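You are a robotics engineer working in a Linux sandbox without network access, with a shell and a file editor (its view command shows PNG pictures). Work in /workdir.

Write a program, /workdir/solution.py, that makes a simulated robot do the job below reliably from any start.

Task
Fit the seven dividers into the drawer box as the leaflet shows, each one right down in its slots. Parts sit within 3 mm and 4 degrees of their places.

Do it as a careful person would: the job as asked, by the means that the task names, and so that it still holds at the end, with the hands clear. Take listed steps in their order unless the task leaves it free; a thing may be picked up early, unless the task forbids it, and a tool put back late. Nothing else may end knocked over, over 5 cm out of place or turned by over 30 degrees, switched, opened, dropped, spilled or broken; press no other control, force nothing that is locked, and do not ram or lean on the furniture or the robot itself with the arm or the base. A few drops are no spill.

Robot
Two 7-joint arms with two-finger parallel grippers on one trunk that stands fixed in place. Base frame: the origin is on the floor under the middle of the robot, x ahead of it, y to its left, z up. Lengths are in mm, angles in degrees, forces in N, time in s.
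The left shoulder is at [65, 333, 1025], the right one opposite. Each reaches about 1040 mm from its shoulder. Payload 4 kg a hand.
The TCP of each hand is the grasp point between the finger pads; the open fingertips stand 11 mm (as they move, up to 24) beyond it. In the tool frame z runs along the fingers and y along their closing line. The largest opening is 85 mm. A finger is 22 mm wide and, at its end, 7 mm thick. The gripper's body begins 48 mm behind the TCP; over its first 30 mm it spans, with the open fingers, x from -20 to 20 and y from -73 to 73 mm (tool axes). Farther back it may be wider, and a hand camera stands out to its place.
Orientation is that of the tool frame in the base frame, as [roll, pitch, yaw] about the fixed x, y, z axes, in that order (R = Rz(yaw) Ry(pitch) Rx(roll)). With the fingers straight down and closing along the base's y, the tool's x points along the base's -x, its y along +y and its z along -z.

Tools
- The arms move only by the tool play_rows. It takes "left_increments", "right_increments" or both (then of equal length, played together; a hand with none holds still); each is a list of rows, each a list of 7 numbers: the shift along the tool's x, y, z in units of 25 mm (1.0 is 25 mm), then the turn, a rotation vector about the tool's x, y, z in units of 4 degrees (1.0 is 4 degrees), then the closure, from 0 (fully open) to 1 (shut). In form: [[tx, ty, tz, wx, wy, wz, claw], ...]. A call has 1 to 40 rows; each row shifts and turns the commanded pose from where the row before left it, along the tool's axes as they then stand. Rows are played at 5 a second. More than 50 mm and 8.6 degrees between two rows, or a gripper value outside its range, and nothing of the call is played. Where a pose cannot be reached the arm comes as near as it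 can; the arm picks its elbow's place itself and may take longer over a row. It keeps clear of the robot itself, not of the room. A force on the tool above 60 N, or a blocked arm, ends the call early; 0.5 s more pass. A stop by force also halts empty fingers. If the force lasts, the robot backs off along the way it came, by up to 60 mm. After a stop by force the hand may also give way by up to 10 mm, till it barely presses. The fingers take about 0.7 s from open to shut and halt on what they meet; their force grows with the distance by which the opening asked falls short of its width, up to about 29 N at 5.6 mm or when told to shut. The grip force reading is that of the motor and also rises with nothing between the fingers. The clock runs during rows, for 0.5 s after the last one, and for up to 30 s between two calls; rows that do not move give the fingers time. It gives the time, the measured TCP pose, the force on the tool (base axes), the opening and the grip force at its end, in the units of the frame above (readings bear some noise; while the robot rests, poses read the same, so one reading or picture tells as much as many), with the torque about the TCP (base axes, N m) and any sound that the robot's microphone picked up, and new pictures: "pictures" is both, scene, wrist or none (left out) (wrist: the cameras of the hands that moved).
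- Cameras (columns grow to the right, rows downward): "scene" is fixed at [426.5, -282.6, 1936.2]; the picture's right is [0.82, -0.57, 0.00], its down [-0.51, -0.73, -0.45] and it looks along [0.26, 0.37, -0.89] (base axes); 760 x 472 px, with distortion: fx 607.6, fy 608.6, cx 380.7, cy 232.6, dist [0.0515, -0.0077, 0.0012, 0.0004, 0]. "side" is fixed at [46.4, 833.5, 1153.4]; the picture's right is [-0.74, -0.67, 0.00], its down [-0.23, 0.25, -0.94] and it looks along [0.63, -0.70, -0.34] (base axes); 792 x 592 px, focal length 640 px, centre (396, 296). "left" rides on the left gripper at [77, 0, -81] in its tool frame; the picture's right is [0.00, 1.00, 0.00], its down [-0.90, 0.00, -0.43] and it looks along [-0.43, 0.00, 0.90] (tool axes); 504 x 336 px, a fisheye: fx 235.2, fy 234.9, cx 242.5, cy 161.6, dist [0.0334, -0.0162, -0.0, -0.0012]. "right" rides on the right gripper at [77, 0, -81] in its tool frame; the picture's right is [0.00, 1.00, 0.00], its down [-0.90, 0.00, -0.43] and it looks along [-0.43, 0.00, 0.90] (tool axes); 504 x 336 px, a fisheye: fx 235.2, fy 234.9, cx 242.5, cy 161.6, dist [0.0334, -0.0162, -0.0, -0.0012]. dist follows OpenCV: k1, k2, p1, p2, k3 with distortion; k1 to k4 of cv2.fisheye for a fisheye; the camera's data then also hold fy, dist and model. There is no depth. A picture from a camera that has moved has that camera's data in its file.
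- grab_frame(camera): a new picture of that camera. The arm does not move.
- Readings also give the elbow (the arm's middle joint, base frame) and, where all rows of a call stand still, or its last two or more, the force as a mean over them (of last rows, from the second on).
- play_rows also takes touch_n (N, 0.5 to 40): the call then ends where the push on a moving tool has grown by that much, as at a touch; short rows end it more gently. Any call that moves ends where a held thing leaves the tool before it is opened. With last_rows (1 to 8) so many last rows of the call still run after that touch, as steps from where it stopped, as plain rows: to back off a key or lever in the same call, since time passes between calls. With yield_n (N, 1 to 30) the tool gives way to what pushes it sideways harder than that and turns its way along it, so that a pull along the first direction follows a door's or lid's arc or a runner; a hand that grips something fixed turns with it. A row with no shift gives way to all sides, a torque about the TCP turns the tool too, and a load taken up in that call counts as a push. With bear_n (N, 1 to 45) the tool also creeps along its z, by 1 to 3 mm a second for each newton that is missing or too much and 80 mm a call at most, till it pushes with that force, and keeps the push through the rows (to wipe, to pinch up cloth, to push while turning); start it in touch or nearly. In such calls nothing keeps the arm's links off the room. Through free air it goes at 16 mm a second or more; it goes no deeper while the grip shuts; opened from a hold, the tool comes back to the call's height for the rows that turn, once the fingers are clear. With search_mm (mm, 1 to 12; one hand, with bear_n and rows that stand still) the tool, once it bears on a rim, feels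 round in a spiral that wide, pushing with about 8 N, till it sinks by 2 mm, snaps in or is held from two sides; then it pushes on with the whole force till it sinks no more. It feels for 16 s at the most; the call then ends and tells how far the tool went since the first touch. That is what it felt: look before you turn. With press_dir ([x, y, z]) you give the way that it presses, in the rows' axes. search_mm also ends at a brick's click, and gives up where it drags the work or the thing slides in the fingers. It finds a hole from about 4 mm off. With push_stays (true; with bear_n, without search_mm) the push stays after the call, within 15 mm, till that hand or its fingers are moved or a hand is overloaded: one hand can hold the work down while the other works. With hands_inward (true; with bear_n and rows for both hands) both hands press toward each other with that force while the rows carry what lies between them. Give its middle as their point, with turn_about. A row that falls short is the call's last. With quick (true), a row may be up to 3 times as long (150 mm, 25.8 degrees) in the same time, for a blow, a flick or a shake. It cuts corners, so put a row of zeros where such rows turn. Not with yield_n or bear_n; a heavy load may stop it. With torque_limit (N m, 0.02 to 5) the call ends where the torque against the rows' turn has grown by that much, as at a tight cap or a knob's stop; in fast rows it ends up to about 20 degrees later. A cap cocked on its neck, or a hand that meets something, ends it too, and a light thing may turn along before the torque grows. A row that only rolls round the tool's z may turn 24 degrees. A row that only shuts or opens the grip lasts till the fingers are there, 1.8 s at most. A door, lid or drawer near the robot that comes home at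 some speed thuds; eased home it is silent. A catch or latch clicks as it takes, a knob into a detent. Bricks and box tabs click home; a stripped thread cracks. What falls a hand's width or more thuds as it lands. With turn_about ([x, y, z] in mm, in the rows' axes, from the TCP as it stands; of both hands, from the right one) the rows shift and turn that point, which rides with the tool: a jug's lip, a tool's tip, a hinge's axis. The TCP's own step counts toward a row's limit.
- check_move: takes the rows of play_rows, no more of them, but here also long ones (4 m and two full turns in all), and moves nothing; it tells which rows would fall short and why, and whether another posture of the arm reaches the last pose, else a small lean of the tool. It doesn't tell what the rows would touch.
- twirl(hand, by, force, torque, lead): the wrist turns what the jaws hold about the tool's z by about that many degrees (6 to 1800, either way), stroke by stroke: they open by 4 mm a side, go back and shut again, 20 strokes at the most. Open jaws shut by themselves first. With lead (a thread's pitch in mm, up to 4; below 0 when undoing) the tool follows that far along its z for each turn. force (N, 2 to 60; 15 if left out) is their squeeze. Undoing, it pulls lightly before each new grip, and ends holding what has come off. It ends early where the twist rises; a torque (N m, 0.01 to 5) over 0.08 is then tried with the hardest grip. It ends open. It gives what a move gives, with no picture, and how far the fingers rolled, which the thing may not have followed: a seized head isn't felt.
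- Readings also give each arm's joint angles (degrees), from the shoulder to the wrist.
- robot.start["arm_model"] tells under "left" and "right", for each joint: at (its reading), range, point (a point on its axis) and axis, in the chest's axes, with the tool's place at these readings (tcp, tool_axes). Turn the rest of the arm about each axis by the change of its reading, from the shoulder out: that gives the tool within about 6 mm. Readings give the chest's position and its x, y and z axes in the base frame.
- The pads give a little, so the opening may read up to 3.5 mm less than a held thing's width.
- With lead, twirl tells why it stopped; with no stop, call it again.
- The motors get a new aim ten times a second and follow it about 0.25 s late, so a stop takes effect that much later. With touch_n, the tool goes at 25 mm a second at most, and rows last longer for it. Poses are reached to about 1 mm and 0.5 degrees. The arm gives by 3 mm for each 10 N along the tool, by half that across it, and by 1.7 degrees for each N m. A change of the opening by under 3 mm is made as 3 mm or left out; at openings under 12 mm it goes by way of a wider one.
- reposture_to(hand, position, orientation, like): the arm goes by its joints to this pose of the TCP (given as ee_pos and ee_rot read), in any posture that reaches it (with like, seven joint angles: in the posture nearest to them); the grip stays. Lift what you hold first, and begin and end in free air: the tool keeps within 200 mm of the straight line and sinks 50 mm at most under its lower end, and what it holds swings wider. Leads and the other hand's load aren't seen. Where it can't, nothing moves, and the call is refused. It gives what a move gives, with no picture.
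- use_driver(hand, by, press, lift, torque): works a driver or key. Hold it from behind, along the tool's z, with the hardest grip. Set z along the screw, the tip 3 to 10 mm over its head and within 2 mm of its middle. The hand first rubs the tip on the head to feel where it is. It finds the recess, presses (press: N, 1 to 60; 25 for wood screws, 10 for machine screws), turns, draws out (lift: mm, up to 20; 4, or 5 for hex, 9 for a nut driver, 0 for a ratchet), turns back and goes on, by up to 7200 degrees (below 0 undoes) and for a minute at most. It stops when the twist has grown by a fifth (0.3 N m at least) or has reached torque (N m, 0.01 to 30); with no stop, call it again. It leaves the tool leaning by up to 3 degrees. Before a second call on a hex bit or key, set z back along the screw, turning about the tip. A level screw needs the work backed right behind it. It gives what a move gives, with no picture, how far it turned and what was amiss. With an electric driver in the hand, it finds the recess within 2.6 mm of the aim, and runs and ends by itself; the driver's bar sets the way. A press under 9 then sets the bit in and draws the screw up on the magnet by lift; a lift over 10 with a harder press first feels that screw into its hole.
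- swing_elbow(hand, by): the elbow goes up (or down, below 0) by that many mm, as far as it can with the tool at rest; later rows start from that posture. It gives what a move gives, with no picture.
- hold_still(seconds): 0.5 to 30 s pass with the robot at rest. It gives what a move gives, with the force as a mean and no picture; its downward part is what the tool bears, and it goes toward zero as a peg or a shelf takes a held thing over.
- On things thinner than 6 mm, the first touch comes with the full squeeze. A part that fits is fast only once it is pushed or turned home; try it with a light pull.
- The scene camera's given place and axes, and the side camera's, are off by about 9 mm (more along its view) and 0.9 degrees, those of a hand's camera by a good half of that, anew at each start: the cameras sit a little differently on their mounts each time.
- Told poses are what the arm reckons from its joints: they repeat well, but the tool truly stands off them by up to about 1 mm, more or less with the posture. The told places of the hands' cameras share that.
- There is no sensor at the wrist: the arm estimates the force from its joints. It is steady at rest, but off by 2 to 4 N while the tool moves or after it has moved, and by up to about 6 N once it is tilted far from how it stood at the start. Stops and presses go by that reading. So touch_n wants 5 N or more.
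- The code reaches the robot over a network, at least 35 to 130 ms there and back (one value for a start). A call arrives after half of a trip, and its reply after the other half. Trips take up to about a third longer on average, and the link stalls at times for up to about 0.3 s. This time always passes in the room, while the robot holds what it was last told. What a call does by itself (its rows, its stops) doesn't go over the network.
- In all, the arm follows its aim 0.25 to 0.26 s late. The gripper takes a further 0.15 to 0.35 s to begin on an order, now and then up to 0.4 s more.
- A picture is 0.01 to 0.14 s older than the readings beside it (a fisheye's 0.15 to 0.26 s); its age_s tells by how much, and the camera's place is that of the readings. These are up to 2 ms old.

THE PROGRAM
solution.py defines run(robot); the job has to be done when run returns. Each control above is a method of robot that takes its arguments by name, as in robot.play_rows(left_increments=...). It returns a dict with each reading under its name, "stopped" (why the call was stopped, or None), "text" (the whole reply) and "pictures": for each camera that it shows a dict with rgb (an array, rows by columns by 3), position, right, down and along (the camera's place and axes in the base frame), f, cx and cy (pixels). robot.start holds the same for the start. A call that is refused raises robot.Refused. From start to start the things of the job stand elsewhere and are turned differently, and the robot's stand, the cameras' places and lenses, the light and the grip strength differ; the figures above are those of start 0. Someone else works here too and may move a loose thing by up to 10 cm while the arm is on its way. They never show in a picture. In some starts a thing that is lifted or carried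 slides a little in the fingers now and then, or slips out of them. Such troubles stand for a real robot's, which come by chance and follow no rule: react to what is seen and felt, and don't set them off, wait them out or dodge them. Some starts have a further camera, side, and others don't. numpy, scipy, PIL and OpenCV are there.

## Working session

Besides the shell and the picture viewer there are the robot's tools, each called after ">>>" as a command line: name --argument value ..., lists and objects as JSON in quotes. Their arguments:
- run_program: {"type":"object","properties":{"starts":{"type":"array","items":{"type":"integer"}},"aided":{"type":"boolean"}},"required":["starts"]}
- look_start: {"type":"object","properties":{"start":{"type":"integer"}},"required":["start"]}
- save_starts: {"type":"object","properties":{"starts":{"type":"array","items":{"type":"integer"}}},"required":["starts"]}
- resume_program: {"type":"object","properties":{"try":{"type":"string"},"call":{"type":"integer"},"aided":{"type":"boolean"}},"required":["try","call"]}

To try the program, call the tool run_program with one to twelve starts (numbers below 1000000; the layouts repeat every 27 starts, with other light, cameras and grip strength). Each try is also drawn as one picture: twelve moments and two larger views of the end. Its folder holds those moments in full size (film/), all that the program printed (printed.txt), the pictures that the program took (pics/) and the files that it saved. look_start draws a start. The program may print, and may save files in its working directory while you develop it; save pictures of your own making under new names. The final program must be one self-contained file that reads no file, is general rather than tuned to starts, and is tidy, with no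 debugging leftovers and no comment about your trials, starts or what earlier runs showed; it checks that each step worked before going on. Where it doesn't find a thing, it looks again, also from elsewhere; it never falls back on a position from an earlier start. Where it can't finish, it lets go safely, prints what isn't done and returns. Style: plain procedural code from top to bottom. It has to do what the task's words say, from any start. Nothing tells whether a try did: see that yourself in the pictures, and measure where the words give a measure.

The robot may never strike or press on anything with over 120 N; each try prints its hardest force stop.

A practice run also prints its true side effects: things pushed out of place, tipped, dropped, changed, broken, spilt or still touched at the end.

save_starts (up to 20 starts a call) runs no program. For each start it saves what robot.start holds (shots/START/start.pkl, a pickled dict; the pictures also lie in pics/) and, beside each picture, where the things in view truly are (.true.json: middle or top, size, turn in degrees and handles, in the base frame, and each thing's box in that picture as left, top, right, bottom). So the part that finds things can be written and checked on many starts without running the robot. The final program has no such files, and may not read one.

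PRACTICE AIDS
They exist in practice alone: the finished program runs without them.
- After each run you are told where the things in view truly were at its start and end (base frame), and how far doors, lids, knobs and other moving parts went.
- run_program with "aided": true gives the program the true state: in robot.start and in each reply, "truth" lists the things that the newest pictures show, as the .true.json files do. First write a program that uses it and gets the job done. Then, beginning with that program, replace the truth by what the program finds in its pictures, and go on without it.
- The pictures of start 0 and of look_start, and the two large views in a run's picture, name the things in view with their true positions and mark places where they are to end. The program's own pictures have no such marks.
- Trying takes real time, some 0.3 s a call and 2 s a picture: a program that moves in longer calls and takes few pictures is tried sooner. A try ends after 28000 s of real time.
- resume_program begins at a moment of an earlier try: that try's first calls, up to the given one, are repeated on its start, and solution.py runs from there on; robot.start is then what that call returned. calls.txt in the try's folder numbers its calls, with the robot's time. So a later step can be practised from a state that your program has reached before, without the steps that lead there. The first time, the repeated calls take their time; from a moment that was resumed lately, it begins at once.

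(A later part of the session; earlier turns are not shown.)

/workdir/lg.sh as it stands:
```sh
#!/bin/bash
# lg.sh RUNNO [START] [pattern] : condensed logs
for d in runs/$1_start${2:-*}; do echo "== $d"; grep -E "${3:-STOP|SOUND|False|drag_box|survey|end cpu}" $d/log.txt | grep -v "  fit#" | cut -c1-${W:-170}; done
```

```bash
cd /workdir; W=110 ./lg.sh 015 '*' 'STOP|SOUND|False|drag_box|put_back|inspect'
```

```text
== runs/015_start11
38|141| drag_box  (True, array([700.4, 279.4, -92.2]))
133|375| STOP row 18 (left hand): the force on the tool changed by as much as was asked [704.9, -76.4, 789.2] 
225|599| STOP row 13 (left hand): the force on the tool changed by as much as was asked [614.4, 181.8, 778.6] 
234|622| inspect  0.2/0.91 -0.5/0.95 -1.1/1.00 -0.5/0.99 -1.1/0.97 -0.9/0.99 0.3/0.88
== runs/015_start12
193|504| inspect  -0.1/0.97 -0.3/0.97 -0.3/0.98 -0.2/1.00 -0.7/0.97 -0.5/1.00 0.3/0.92
== runs/015_start13
38|139| drag_box  (True, array([ 648.6,  250. , -119.3]))
160|452| STOP row 16 (left hand): the held thing left the tool [734.1, -67.4, 845.6] [-1.7, 0.6, 0.2]
161|457| pick light short divider False [-19.4   0.1 -25. ] [ 37.  59.  10.  52.  -5.  44. -11.]
164|461| pick light short divider False [-19.4   0.  -25. ] [ 36.  60.  10.  52.  -4.  44. -11.]
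181|517| pick light short divider False [-19.6  -0.4 -25. ] [ 32.  61.  -0.  49.   8.  46. -17.]
184|521| pick light short divider False [-19.6  -0.4 -25. ] [ 32.  61.  -0.  49.   7.  46. -17.]
194|553| pick light short divider False [-19.3  -0.1 -25. ] [ 30.  62.  -8.  47.  16.  48. -21.]
197|557| pick light short divider False [-19.3  -0.6 -24.9] [ 29.  62.  -8.  47.  16.  47. -21.]
245|677| STOP row 14 (left hand): the force on the tool changed by as much as was asked [528.5, 202.5, 771.8] 
254|702| inspect  -0.5/1.00 0.1/0.96 -1.2/0.95 -1.0/1.00 -1.1/0.93 -1.3/0.99 2.0/0.96
== runs/015_start14
33|124| drag_box  (True, array([717. , 260.6, -87.6]))
76|230| STOP row 8 (left hand): the force on the tool changed by as much as was asked [671.9, 263.8, 798.3] [1
228|578| inspect  0.0/0.96 -0.7/0.96 -0.7/0.99 -0.5/0.93 -0.7/0.97 -1.0/1.00 0.1/0.89
== runs/015_start17
33|122| drag_box  (True, array([688.9, 275.3, -20.7]))
197|546| inspect  -0.1/0.97 -0.1/0.96 -0.2/0.98 -0.0/0.96 -0.5/0.67 0.4/0.97 0.9/0.97
== runs/015_start19
37|139| drag_box  (True, array([ 663.7,  270.4, -103.3]))
138|405| STOP row 5 (left hand): the held thing left the tool [692.0, 473.0, 874.1] [1.2, 2.5, -2.5]
138|405| SOUND ['heard: thud']
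138|406| insert bridge divider False
171|527| survey  False
174|536| inspect  -0.1/0.93 0.2/0.97 -0.5/0.99 -0.3/0.93
== runs/015_start2
192|512| inspect  -0.1/0.98 -0.2/0.96 -0.5/0.97 -0.3/1.00 -0.8/0.93 -0.9/0.99 -0.4/0.96
== runs/015_start20
37|139| drag_box  (np.True_, array([ 664.6,  214.2, -121. ]))
208|552| inspect  -0.4/1.00 0.8/0.94 -0.7/0.99 -1.5/0.86 -0.8/0.94 -1.0/0.98 1.6/0.97
== runs/015_start25
42|147| drag_box  (True, array([ 665.4,  278.6, -111.7]))
223|584| inspect  0.3/0.99 0.4/0.98 -0.7/1.00 -0.8/0.71 -0.4/0.96 -0.5/0.99 1.3/0.96
== runs/015_start4
33|124| drag_box  (True, array([ 733.6,  268.8, -100.7]))
203|546| inspect  0.2/0.95 1.1/0.96 -0.9/0.99 -0.7/0.99 -1.1/0.98 -0.8/1.00 0.2/0.94
== runs/015_start5
32|122| drag_box  (True, array([711.2, 246.8, -89.8]))
211|549| inspect  -0.1/0.93 -0.5/0.94 -0.5/0.98 -1.0/0.95 -0.7/0.99 -0.6/1.00 0.3/0.89
== runs/015_start9
186|501| inspect  0.0/0.84 -0.3/0.97 -0.7/1.00 -0.2/1.00 -0.8/0.97 -0.7/0.99 0.1/0.85
```

```bash
cd /workdir && ls && wc -l main.py
```

```text
__pycache__
build.sh
cal.pkl
dbg.py
devtail.py
devwrap.py
dump.py
exp_head.py
kin.py
lg.sh
lib.py
main.py
mont.py
mot.py
pics
rep.py
runs
shots
solution.py
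start0
t1.py
t2.py
t3.py
t4.py
t5.py
t6.py
v
vis.py
1052 main.py
```

```bash
cd /workdir && sed -n 1,520p main.py
```

```text
"""Fit the seven dividers into the drawer box, in the order of the leaflet.

Everything is found in the hand camera's pictures, by fitting block models to edges.
Lengths are in mm, angles in degrees; a pose is a 4 x 4 matrix.
"""
import cv2
import numpy as np
from numpy.linalg import inv, norm
from scipy import ndimage, sparse
from scipy.sparse.csgraph import dijkstra
from scipy.spatial.transform import Rotation


# ---------------------------------------------------------------- poses

def frame(p=(0, 0, 0), rx=0, ry=0, rz=0):
    T = np.eye(4)
    T[:3, :3] = Rotation.from_euler("xyz", [rx, ry, rz], degrees=True).as_matrix()
    T[:3, 3] = p
    return T


def twist(v):
    T = np.eye(4)
    T[:3, :3] = cv2.Rodrigues(np.radians(v[3:]))[0]
    T[:3, 3] = v[:3]
    return T


def untwist(T):
    return np.r_[T[:3, 3], Rotation.from_matrix(T[:3, :3]).as_rotvec(degrees=True)]


def apply(T, points):
    return np.asarray(points, float) @ T[:3, :3].T + T[:3, 3]


def unit(v):
    return v / (norm(v, axis=-1, keepdims=True) + 1e-12)


def raised(T, by):
    return frame((0, 0, by)) @ T


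def heading(T):
    return np.degrees(np.arctan2(T[1, 0], T[0, 0]))


def hand_pose(p, yaw, tilt):
    """Fingers down, leaning by tilt toward yaw, with the camera on that side."""
    return frame(p, rz=yaw) @ frame(ry=-tilt) @ frame(rx=180)


# ---------------------------------------------------------------- the things, as blocks

TABLE = 720.0
THICK, HEIGHT = 6.0, 47.0
RIM, FLOOR = 56.0, 6.0
SLOT, FLARE = 6.6, 10.0
WRIST = 309.5
MOUNT = frame((76.9, 0, -81.2), ry=-25.5) @ frame(rz=90)
CARRY = TABLE + 155
SURE = 0.62


def paint(top, x_faces, y_faces=None):
    return np.log([x_faces, y_faces or x_faces, top])


GREY, PALE, WALL, GROOVE = (165, 160, 148), (250, 222, 165), (205, 162, 95), (135, 100, 55)
WOODS = {"light": paint((215, 165, 90), (195, 145, 68), (170, 122, 48)), "dark": paint((135, 90, 68), (110, 72, 52), (88, 56, 36))}
GREEN = paint((48, 76, 72), (36, 46, 36))
COMB = paint((135, 122, 105), (105, 95, 80))
BLIND = np.full((3, 3), np.nan)

# The box's x runs to the knob. A divider's x runs along it, and its origin is its middle.
# name, wood, length, notches, notches up?, seat (x, y, turn), where the fingers fit, holder, slot
LEAFLET = [
    ("light long divider", "light", 309, (-115, -75, -15, 45), True, (0, 30, 0), 12, 0, 0),
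    ("dark long divider", "dark", 309, (-115, -75, 45, 100), True, (0, -45, 0), 0, 0, -42),
    ("first cross divider", "light", 229, (-45, 30), False, (-75, 0, 90), -7.5, 1, 63),
    ("second cross divider", "light", 229, (-45, 30), False, (45, 0, 90), -7.5, 1, -21),
    ("bridge divider", "light", 105, (-37.5, 37.5), False, (-115, -7.5, 90), 0, 0, 42),
    ("light short divider", "light", 99, (-35,), False, (-15, 65, 90), 4, 1, 21),
    ("dark short divider", "dark", 84, (27.5,), False, (100, -72.5, 90), -4, 1, -63),
]


def shape(blocks, step=3.0):
    """Blocks (x range, y range, z range, paint), with points strung along their edges."""
    limits = np.sort(np.array([b[:3] for b in blocks], float), axis=2)
    points, ways = [], []
    for block in limits:
        for a in range(3):
            n = max(1, int(np.ptp(block[a]) / step))
            for i, j in ((0, 0), (0, 1), (1, 0), (1, 1)):
                P = np.zeros((n, 3))
                P[:, a] = block[a, 0] + (np.arange(n) + 0.5) / n * np.ptp(block[a])
                P[:, (a + 1) % 3], P[:, (a + 2) % 3] = block[(a + 1) % 3, i], block[(a + 2) % 3, j]
                points.append(P)
                ways.append(np.tile(np.eye(3)[a], (n, 1)))
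    return dict(limits=limits, paint=np.array([b[3] for b in blocks]), points=np.vstack(points), ways=np.vstack(ways))


def spans(half, gaps, width):
    cuts = [-half] + [g + s * width / 2 for g in sorted(gaps) for s in (-1, 1)] + [half]
    return list(zip(cuts[::2], cuts[1::2]))


def box_shape():
    wall, lining, tall = paint(PALE, WALL), paint(PALE, GROOVE), (FLOOR, RIM)
    blocks = [((-162, 162), (-122, 122), (0, FLOOR), paint(WALL, WALL)),
              ((162, 180), (-135, 135), (0, 80), GREEN), ((180, 206), (-17, 17), (23, 57), BLIND)]
    for s, grooves in ((1, (-75, -15, 45)), (-1, (-75, 45, 100))):
        blocks += [((-162, 162), (s * 116, s * 122), tall, wall), ((-150, 150), (s * 115, s * 116), tall, lining),
                   ((s * 156, s * 162), (-116, 116), tall, wall), ((s * 155, s * 156), (-110, 110), tall, lining)]
        blocks += [((s * 150, s * 156), (t * 110, t * 116), tall, wall) for t in (1, -1)]
        for z, width in (((FLOOR, RIM - 2.5), SLOT), ((RIM - 2.5, RIM), FLARE)):
            blocks += [(x, (s * 110, s * 115), z, paint(PALE, GROOVE, WALL)) for x in spans(150, grooves, width)]
            blocks += [((s * 150, s * 155), y, z, paint(PALE, WALL, GROOVE)) for y in spans(110, (-45, 30), width)]
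    return shape(blocks)


def divider_shape(wood, length, notches, up):
    y, edge = (-THICK / 2, THICK / 2), HEIGHT / 2 if up else -HEIGHT / 2
    layers = ((-1, -0.92, 2, ()), (-0.92, 0, 0, ()), (0, 0.92, 0, notches), (0.92, 1, 2, notches))
    return shape([(x, y, (a * edge, b * edge), WOODS[wood]) for a, b, chamfer, gaps in layers
                  for x in spans(length / 2 - chamfer, gaps, SLOT + 1.5 * chamfer)], 1.5)


def holder_shape(slots):
    half = max(slots) + 21
    combs = [((-35, 35), y, (12, 26), COMB) for y in spans(half, slots, 11)]
    combs += [((-35, 35), (y - 5.5, y + 5.5), (12, 20), COMB - 0.8) for y in slots]
    return shape([((-60, 60), (-half, half), (0, 12), COMB)] + combs)


def hand_shape(width):
    w, tip = width / 2, 25 - 12 * (width / 85) ** 2
    blocks = [((-39, 39), (-45, 45), (-400, -61), BLIND)]
    for s in (1, -1):
        blocks += [((-12.5, 12.5), (s * (w + 0.3), s * (w + 15)), (tip - 42, tip), BLIND),
                   ((-21, 21), (s * (0.6 * w + 2), s * (w + 32)), (-62, tip - 42), BLIND),
                   ((-15, 15), (s * 30, s * 72), (-70, -38), BLIND)]
    return shape(blocks, 500)


# What the program knows. A thing has a shape and a pose T on its carrier "on":
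# another thing, a hand's name, or None for the base frame.
S = {}


def set_up(robot):
    S.clear()
    S.update(robot=robot, reply=robot.start, closure={"left": 0.0, "right": 0.0}, shoulder={}, yaw={}, parts=[])
    S["aim"] = {hand: tool_pose(hand) for hand in ("left", "right")}
    S["eye"] = {hand: dict(T=MOUNT, on=hand) for hand in ("left", "right")}
    for hand in ("left", "right"):
        joints = np.array(robot.start["arm_model"][hand]["point"]) + robot.start["chest position"]
        S["shoulder"][hand] = np.r_[joints[0, :2], joints[1, 2]]
        S["reach"] = norm(joints[3] - joints[1]) + norm(joints[5] - joints[3])
    S["box"] = dict(shape=box_shape(), T=None, on=None)
    S["holders"] = [dict(shape=holder_shape([row[8] for row in LEAFLET if row[7] == k]), T=None, on=None) for k in (0, 1)]
    for name, wood, length, notches, up, (x, y, turn), spot, holder, slot in LEAFLET:
        S["parts"].append(dict(name=name, wood=wood, length=length, notches=notches, up=up, spot=spot,
                               shape=divider_shape(wood, length, notches, up),
                               seat=frame((x, y, FLOOR + HEIGHT / 2), rz=turn),
                               T=frame((0, slot, 12 + HEIGHT / 2)), on=S["holders"][holder], slot=slot))


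def where(thing, shot=None):
    """A thing's pose in the base frame, now or at the time of a shot; None if not known."""
    on = thing["on"]
    if thing["T"] is None or on is None:
        return thing["T"]
    if isinstance(on, str):
        return (shot["hands"][on]["T"] if shot else tool_pose(on)) @ thing["T"]
    below = where(on, shot)
    return None if below is None else below @ thing["T"]


def carried_by(thing):
    return [p for p in S["parts"] if p["on"] is thing]


# ---------------------------------------------------------------- moving

def tool_pose(hand="left"):
    return frame(S["reply"][hand + "_ee_pos"], *S["reply"][hand + "_ee_rot"])


def opening(hand="left"):
    return S["reply"][hand + "_gripper_width"]


def slack(T, hand="left"):
    """How far the poses stay inside the arm's reach and the wrist's range of turn."""
    wrist = T[..., :3, 3] - WRIST * T[..., :3, 2]
    yaw = np.degrees(np.arctan2(T[..., 0, 1], -T[..., 1, 1]))
    return np.minimum(S["reach"] - norm(wrist - S["shoulder"][hand], axis=-1), 2 * (140 - np.abs(yaw)))


def attitude(T, near=0.0):
    angles = Rotation.from_matrix((T @ frame(rx=180))[:3, :3]).as_euler("ZXY", degrees=True)
    angles[0] = (angles[0] - near + 180) % 360 - 180 + near
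    return angles


def play(poses, hand="left", rest=2, picture=False, **options):
    """Run through the poses. False if the call was stopped or the hand did not get there."""
    T, rows = S["aim"][hand], []
    for P in list(poses) + [poses[-1] if poses else T] * rest:
        step, T = untwist(inv(T) @ P), P
        rows.append([*(step[:3] / 25).tolist(), *(step[3:] / 4).tolist(), float(S["closure"][hand])])
    for i in range(0, len(rows), 40):
        wanted = {"pictures": "wrist"} if picture and i + 40 >= len(rows) else {}
        S["reply"] = S["robot"].play_rows(**{hand + "_increments": rows[i:i + 40]}, **wanted, **options)
        if S["reply"]["stopped"]:
            break
    lag = untwist(inv(T) @ tool_pose(hand))
    failed = bool(S["reply"]["stopped"]) or norm(lag[:3]) > 8 or norm(lag[3:]) > 3
    S["aim"][hand] = T @ twist(lag * (1.0 if failed else 0.2 if norm(lag[:3]) < 1.5 else 0.0))
    return not failed


def move(goal, hand="left", step=35, **options):
    """Ease to the goal, with the wrist on a straight line and turning within its range."""
    start = S["aim"][hand]
    twisted = S["reply"][hand + "_joint angles"][6] * (-1 if hand == "left" else 1)
    a, b = attitude(start, twisted), attitude(goal)
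    wrist_a, wrist_b = (T[:3, 3] - WRIST * T[:3, 2] for T in (start, goal))
    shift = max(norm(goal[:3, 3] - start[:3, 3]), norm(wrist_b - wrist_a))
    count, poses = int(1.5 * max(shift / step, norm(b - a) / 6)) + 1, []
    for s in np.arange(1, count + 1) / count:
        s, T = s * s * (3 - 2 * s), np.eye(4)
        T[:3, :3] = Rotation.from_euler("ZXY", a + s * (b - a), degrees=True).as_matrix() * [1, -1, -1]
        T[:3, 3] = wrist_a + s * (wrist_b - wrist_a) + WRIST * T[:3, 2]
        T[2, 3] = start[2, 3] + s * (goal[2, 3] - start[2, 3])
        poses.append(T)
    return play(poses, hand, **options)


def travel(goal, hand="left", **options):
    """Go up clear of everything on the table, across, and down to the goal."""
    start = S["aim"][hand]
    if start[2, 3] < CARRY - 3 and not move(raised(start, CARRY - start[2, 3]), hand, 15, rest=0):
        return False
    if goal[2, 3] < CARRY - 3 and not move(raised(goal, CARRY - goal[2, 3]), hand, rest=0):
        return False
    return move(goal, hand, **options)


def grip(width, hand="left"):
    S["closure"][hand] = 1 - width / 85
    play([], hand, rest=3)
    return opening(hand)


def unwind(goal, hand):
    """Go to a pose high over the table and arrive with the elbow up."""
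    travel(goal, hand)
    angles = Rotation.from_matrix(goal[:3, :3]).as_euler("xyz", degrees=True)
    like = [0, 30, 0, 90, 0, 40, 0]
    try:
        S["reply"] = S["robot"].reposture_to(hand=hand, position=goal[:3, 3].tolist(), orientation=angles.tolist(), like=like)
        S["aim"][hand] = tool_pose(hand)
    except S["robot"].Refused:
        pass


# ---------------------------------------------------------------- fitting models to pictures

def take_shot(camera="left"):
    picture = S["reply"].get("pictures", {}).get(camera) or S["robot"].grab_frame(camera=camera)["pictures"][camera]
    hands = {h: dict(T=tool_pose(h), on=None, shape=hand_shape(opening(h))) for h in ("left", "right")}
    light = ((picture["rgb"] / 255.0) ** 1.6).astype(np.float32)
    return dict(picture=picture, light=light, hands=hands, camera=camera, eye=S["eye"][camera])


def look_from(pose, hand="left"):
    travel(pose, hand, picture=True)
    return take_shot(hand)


def pixels(picture, q):
    """Project points that are given in the camera's frame."""
    d = picture.get("dist", np.zeros(5))
    if picture.get("model") == "fisheye":
        r = np.hypot(q[:, 0], q[:, 1]) + 1e-9
        t = np.arctan2(r, q[:, 2])
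        k = t * (1 + d[0] * t ** 2 + d[1] * t ** 4 + d[2] * t ** 6 + d[3] * t ** 8) / r
        x, y = q[:, 0] * k, q[:, 1] * k
    else:
        x, y = np.clip(q[:, :2] / np.maximum(q[:, 2:], 1e-3), -1.2, 1.2).T
        r2 = x * x + y * y
        k = 1 + d[0] * r2 + d[1] * r2 ** 2 + d[4] * r2 ** 3
        x, y = x * k + 2 * d[2] * x * y + d[3] * (r2 + 2 * x * x), y * k + d[2] * (r2 + 2 * y * y) + 2 * d[3] * x * y
    return np.stack([picture["f"] * x + picture["cx"], picture.get("fy", picture["f"]) * y + picture["cy"]], 1)


def in_picture(picture, uv, margin=4):
    rows, columns = picture["rgb"].shape[:2]
    inside = np.all((uv > margin) & (uv < np.array([columns, rows]) - 1 - margin), axis=1)
    if picture.get("model") == "fisheye":
        inside &= norm(uv - [picture["cx"], picture["cy"]], axis=1) < 1.04 * picture["f"] - margin
    return inside


def sample(image, uv):
    return np.stack([ndimage.map_coordinates(image[..., c], [uv[..., 1], uv[..., 0]], order=1, mode="nearest")
                     for c in range(image.shape[2])], -1)


def seen_from(shot, thing):
    return inv(where(shot["eye"], shot)) @ where(thing, shot)


def scenery(shot, things=None):
    """The hands and the known things as (shape, pose in the camera's frame)."""
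    things = [S["box"]] + S["holders"] + S["parts"] if things is None else things
    return [(t["shape"], seen_from(shot, t)) for t in things + list(shot["hands"].values()) if where(t, shot) is not None]


def cast(rays, scene):
    """Depth and expected colour along rays from the camera."""
    depth, colour = np.full(len(rays), np.inf), np.tile(np.log(GREY), (len(rays), 1))
    for form, T in scene:
        slope = (1 / ((rays @ T[:3, :3]).T + 1e-12)).astype(np.float32)
        limits = (form["limits"] + (T[:3, :3].T @ T[:3, 3])[:, None]).astype(np.float32)
        a, b = limits[:, :, 0].min(0)[:, None] * slope, limits[:, :, 1].max(0)[:, None] * slope
        near = np.nonzero(np.maximum(np.minimum(a, b).max(0), 0) < np.maximum(a, b).min(0))[0]
        if len(near):
            a, b = limits[:, :, :1] * slope[:, near], limits[:, :, 1:] * slope[:, near]
            faces = np.minimum(a, b)
            enter = faces.max(1)
            enter[(enter > np.maximum(a, b).min(1)) | (enter < 0)] = np.inf
            block, n = enter.argmin(0), np.arange(len(near))
            hit = enter[block, n] < depth[near]
            depth[near[hit]] = enter[block, n][hit]
            colour[near[hit]] = form["paint"][block, faces[block, :, n].argmax(1)][hit]
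    return depth, colour


def outline(shot, thing, scene):
    """Points of the thing that should show as edges: with their pixels, normals and steps in colour."""
    picture, form, T = shot["picture"], thing["shape"], seen_from(shot, thing)
    q, way = apply(T, form["points"]), form["ways"] @ T[:3, :3].T
    distance, ray = norm(q, axis=1), unit(q)
    side = np.cross(ray, way)
    thinned = np.arange(len(q)) * 0.618 % 1 < picture["f"] * norm(side, axis=1) / distance
    i = np.nonzero(thinned & (q[:, 2] > 0) & in_picture(picture, pixels(picture, q)))[0]
    side = unit(side) / picture["f"]
    (d1, c1), (d2, c2) = (cast(ray[i] + s * side[i], scene) for s in (-0.02, 0.02))
    keep = (np.abs(c2 - c1).max(1) > 0.1) & (np.abs(np.minimum(d1, d2) - distance[i]) < 1.0)
    i, c1, c2 = i[keep], c1[keep], c2[keep]
    keep = np.ones(len(i), bool)
    for s, colour in ((-2, c1), (2, c2)):
        keep &= np.abs(cast(ray[i] + s * side[i], scene)[1] - colour).max(1) < 0.05
    i = i[keep]
    uv = pixels(picture, q[i])
    normal = unit(pixels(picture, q[i] + 0.1 * way[i]) - uv)[:, ::-1] * [1, -1]
    normal *= np.sign(np.sum(normal * (pixels(picture, ray[i] + side[i]) - uv), 1))[:, None]
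    return form["points"][i], uv, normal, (c2 - c1)[keep]


def stress_hue(colour):
    mean = colour.mean(-1, keepdims=True)
    return mean + 2.5 * (colour - mean)


def edge_votes(shot, uv, normal, step, reach):
    """Along each normal, every half pixel: the offset, how clear an edge of the expected kind is, and its exact place."""
    s, profile = np.arange(-reach - 1.5, reach + 1.6, 0.5), 0
    for k in (-1.2, 0, 1.2):
        grid = ((uv + k * normal[:, ::-1] * [1, -1])[:, None] + s[:, None] * normal[:, None]).astype(np.float32)
        profile = profile + cv2.remap(shot["light"], grid, None, cv2.INTER_CUBIC, borderMode=cv2.BORDER_REPLICATE) / 3
    level = 1.6 * (ndimage.uniform_filter1d(profile, 9, axis=1)[:, 2:-2] + 0.02)
    slope = (profile[:, 4:] + profile[:, 3:-1] - profile[:, 1:-3] - profile[:, :-4]) / 2
    change = stress_hue(slope / level)
    score = np.maximum(np.sum(change * unit(stress_hue(step))[:, None], 2), 0.5 * norm(change, axis=2))
    a, b, c = score[:, :-2], score[:, 1:-1], score[:, 2:]
    peak = (b >= a) & (b > c)
    return peak * np.maximum(b, 0), s[3:-3] + peak * 0.25 * (a - c) / np.minimum(a - 2 * b + c, -1e-6)


def clearness(score):
    return ramp(score, 0.04, 0.19)


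def find_edges(shot, uv, normal, step, reach):
    """Where along each normal the expected step in colour really is, and how clear it is."""
    score, offset = edge_votes(shot, uv, normal, step, reach)
    best = np.arange(len(uv)), np.argmax(score * np.exp(-0.5 * (offset / reach) ** 2), 1)
    return uv + offset[best][:, None] * normal, clearness(score[best])


def sweep(shots, targets, node, spans, reach=30, doubt=1):
    """Try a grid of shifts of the node, given as {coordinate: (range, step)}, and take the one that most edges vote for."""
    axes = [np.arange(-round(r / d), round(r / d) + 1) * d for r, d in spans.values()]
    grid = np.stack(np.meshgrid(*axes, indexing="ij"), -1).reshape(-1, len(axes)).astype(np.float32)
    total, count, kept = np.zeros(len(grid), np.float32), 0, node["T"]
    for shot in shots:
        scene = scenery(shot)
        for thing in targets:
            points, uv, normal, step = outline(shot, thing, scene)
            if not len(points):
                continue
            rates = []
            for axis in spans:
                node["T"] = kept @ twist(0.1 * np.eye(6)[axis])
                rates.append(10 * np.sum(normal * (pixels(shot["picture"], apply(seen_from(shot, thing), points)) - uv), 1))
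            node["T"], rates = kept, np.array(rates, np.float32).T
            votes = ndimage.maximum_filter1d(ramp(edge_votes(shot, uv, normal, step, reach)[0], 0.04, 0.3), 3, axis=1)
            votes = np.pad(ndimage.gaussian_filter1d(votes, 1.0, axis=1), ((0, 0), (1, 1))).astype(np.float32)
            for row, rate in zip(votes, rates):
                total += row.take((grid @ (2 * rate) + (2 * reach + 1.5)).astype(np.int32), mode="clip")
            count += len(points)
    total -= (1e-3 + doubt * (12 + 0.03 * count)) * np.sqrt(norm(grid / [r for r, _ in spans.values()], axis=1))
    node["T"] = kept @ twist(grid[total.argmax()] @ np.eye(6)[list(spans)])


def fit(shots, targets, free, reaches=(5, 3, 2, 1.5)):
    """Shift the free things, given as (thing, spread of its six coordinates), till the targets' edges fit.

    Each target is left with "agree", the share of its edge points that were found where the model has them;
    the result tells whether that share is high over all.
    """
    free = free + [(shot["hands"][shot["camera"]], (0.3, 0.3, 0.3, 0.08, 0.08, 0.08)) for shot in shots]
    priors = [thing["T"] for thing, _ in free]
    spread = np.concatenate([s for _, s in free]) + 1e-4
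    x = np.zeros(len(spread))
    for reach in reaches:
        found = []
        for shot in shots:
            scene = scenery(shot)
            for thing in targets:
                points, uv, normal, step = outline(shot, thing, scene)
                if len(points):
                    found.append((shot, thing, points, normal, *find_edges(shot, uv, normal, step, reach)))
        for _ in range(4):
            H, g, misses = np.diag(1 / spread ** 2), -x / spread ** 2, []
            for shot, thing, points, normal, uv, clear in found:
                T = seen_from(shot, thing)
                q = apply(T, points)
                at = pixels(shot["picture"], q)
                miss, J = np.sum(normal * (at - uv), 1), np.zeros((len(q), len(x)))
                pull = np.stack([np.sum(normal * (pixels(shot["picture"], q + 0.01 * e) - at), 1) for e in np.eye(3)], 1)
                for k, (node, _) in enumerate(free):
                    kept = node["T"]
                    for j in np.nonzero(spread[6 * k:6 * k + 6] > 1e-3)[0]:
                        node["T"] = priors[k] @ twist(x[6 * k:6 * k + 6] + 0.01 * np.eye(6)[j])
                        change = seen_from(shot, thing) - T
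                        if np.abs(change).max() < 1e-9:
                            break
                        J[:, 6 * k + j] = np.sum(pull * apply(change, points), 1) * 1e4
                    node["T"] = kept
                weight = clear / (1 + (miss / (0.3 * reach)) ** 2) / (0.6 * reach) ** 2
                H, g = H + J.T @ (J * weight[:, None]), g - J.T @ (weight * miss)
                misses.append((thing, (clear > 0) & (np.abs(miss) < 0.9)))
            x += np.linalg.solve(H, g)
            for k, (node, _) in enumerate(free):
                node["T"] = priors[k] @ twist(x[6 * k:6 * k + 6])
    for target in targets:
        good = np.concatenate([[]] + [m for thing, m in misses if thing is target])
        target["agree"] = good.sum() / max(len(good), 12)
    return sum(m.sum() for _, m in misses) > SURE * sum(len(m) for _, m in misses)


# ---------------------------------------------------------------- finding things on the table

CELL = 4.0
MAP_X, MAP_Y = np.arange(400, 1120, CELL), np.arange(-400, 850, CELL)


def ramp(value, low, high):
    return np.clip((value - low) / (high - low), 0, 1)


def tones(shot):
    """Per pixel: brightness, red over green and green over blue, relative to the table top."""
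    if "tones" not in shot:
        log = np.log(cv2.GaussianBlur(shot["picture"]["rgb"].astype(np.float32), (0, 0), 0.7) + 4)
        image = np.stack([log[..., 1], log[..., 0] - log[..., 1], log[..., 1] - log[..., 2]], -1)
        grey = image[(np.abs(image[..., 1]) < 0.2) & (np.abs(image[..., 2]) < 0.18) & (image[..., 0] > 4.4)]
        shot["tones"] = image - (np.median(grey, 0) if len(grey) > 500 else [5, 0, 0])
    return shot["tones"]


def from_above(shot, image, z, hidden_by):
    """The image laid onto the level z of the map; NaN where that is out of sight."""
    x, y = np.meshgrid(MAP_X, MAP_Y, indexing="ij")
    q = apply(inv(where(shot["eye"], shot)), np.c_[x.ravel(), y.ravel(), np.full(x.size, z)])
    uv = pixels(shot["picture"], q)
    values = sample(image, uv)
    hidden = cast(unit(q), scenery(shot, hidden_by))[0] < norm(q, axis=1) + 1
    values[hidden | ~in_picture(shot["picture"], uv)] = np.nan
    return values.reshape(x.shape + (-1,))


def colour_maps(shots, z, hidden_by):
    """How surely each cell at the level z looks like wood, light or dark wood, green or holder."""
    layers = []
    for shot in shots:
        bright, red, yellow = np.moveaxis(tones(shot), -1, 0)
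        wood = ramp(red + yellow, 0.14, 0.3) * ramp(red - yellow, 0.25, 0.12)
        dark = ramp(red - yellow, -0.12, -0.03) * ramp(bright, -0.1, -0.35)
        green = ramp(red, -0.05, -0.15) * ramp(bright, -0.3, -0.55)
        comb = ramp(bright, -0.35, -0.65) * ramp(red + yellow, 0.45, 0.3)
        layers.append(from_above(shot, np.stack([wood, wood * (1 - dark), wood * dark, green, comb], -1), z, hidden_by))
    layers = np.array(layers)
    mean = np.nansum(layers, 0) / np.maximum(np.isfinite(layers).sum(0), 1)
    mean[..., 0] = (mean[..., 0] + np.nan_to_num(np.fmin.reduce(layers[..., 0], 0))) / 2
    mean = cv2.GaussianBlur(mean.astype(np.float32), (0, 0), 0.7)
    return dict(zip(("wood", "light", "dark", "green", "comb"), np.moveaxis(mean, -1, 0)))


def line(a, b, step=12):
    return np.linspace(a, b, int(norm(np.subtract(b, a)) / step) + 2)
```

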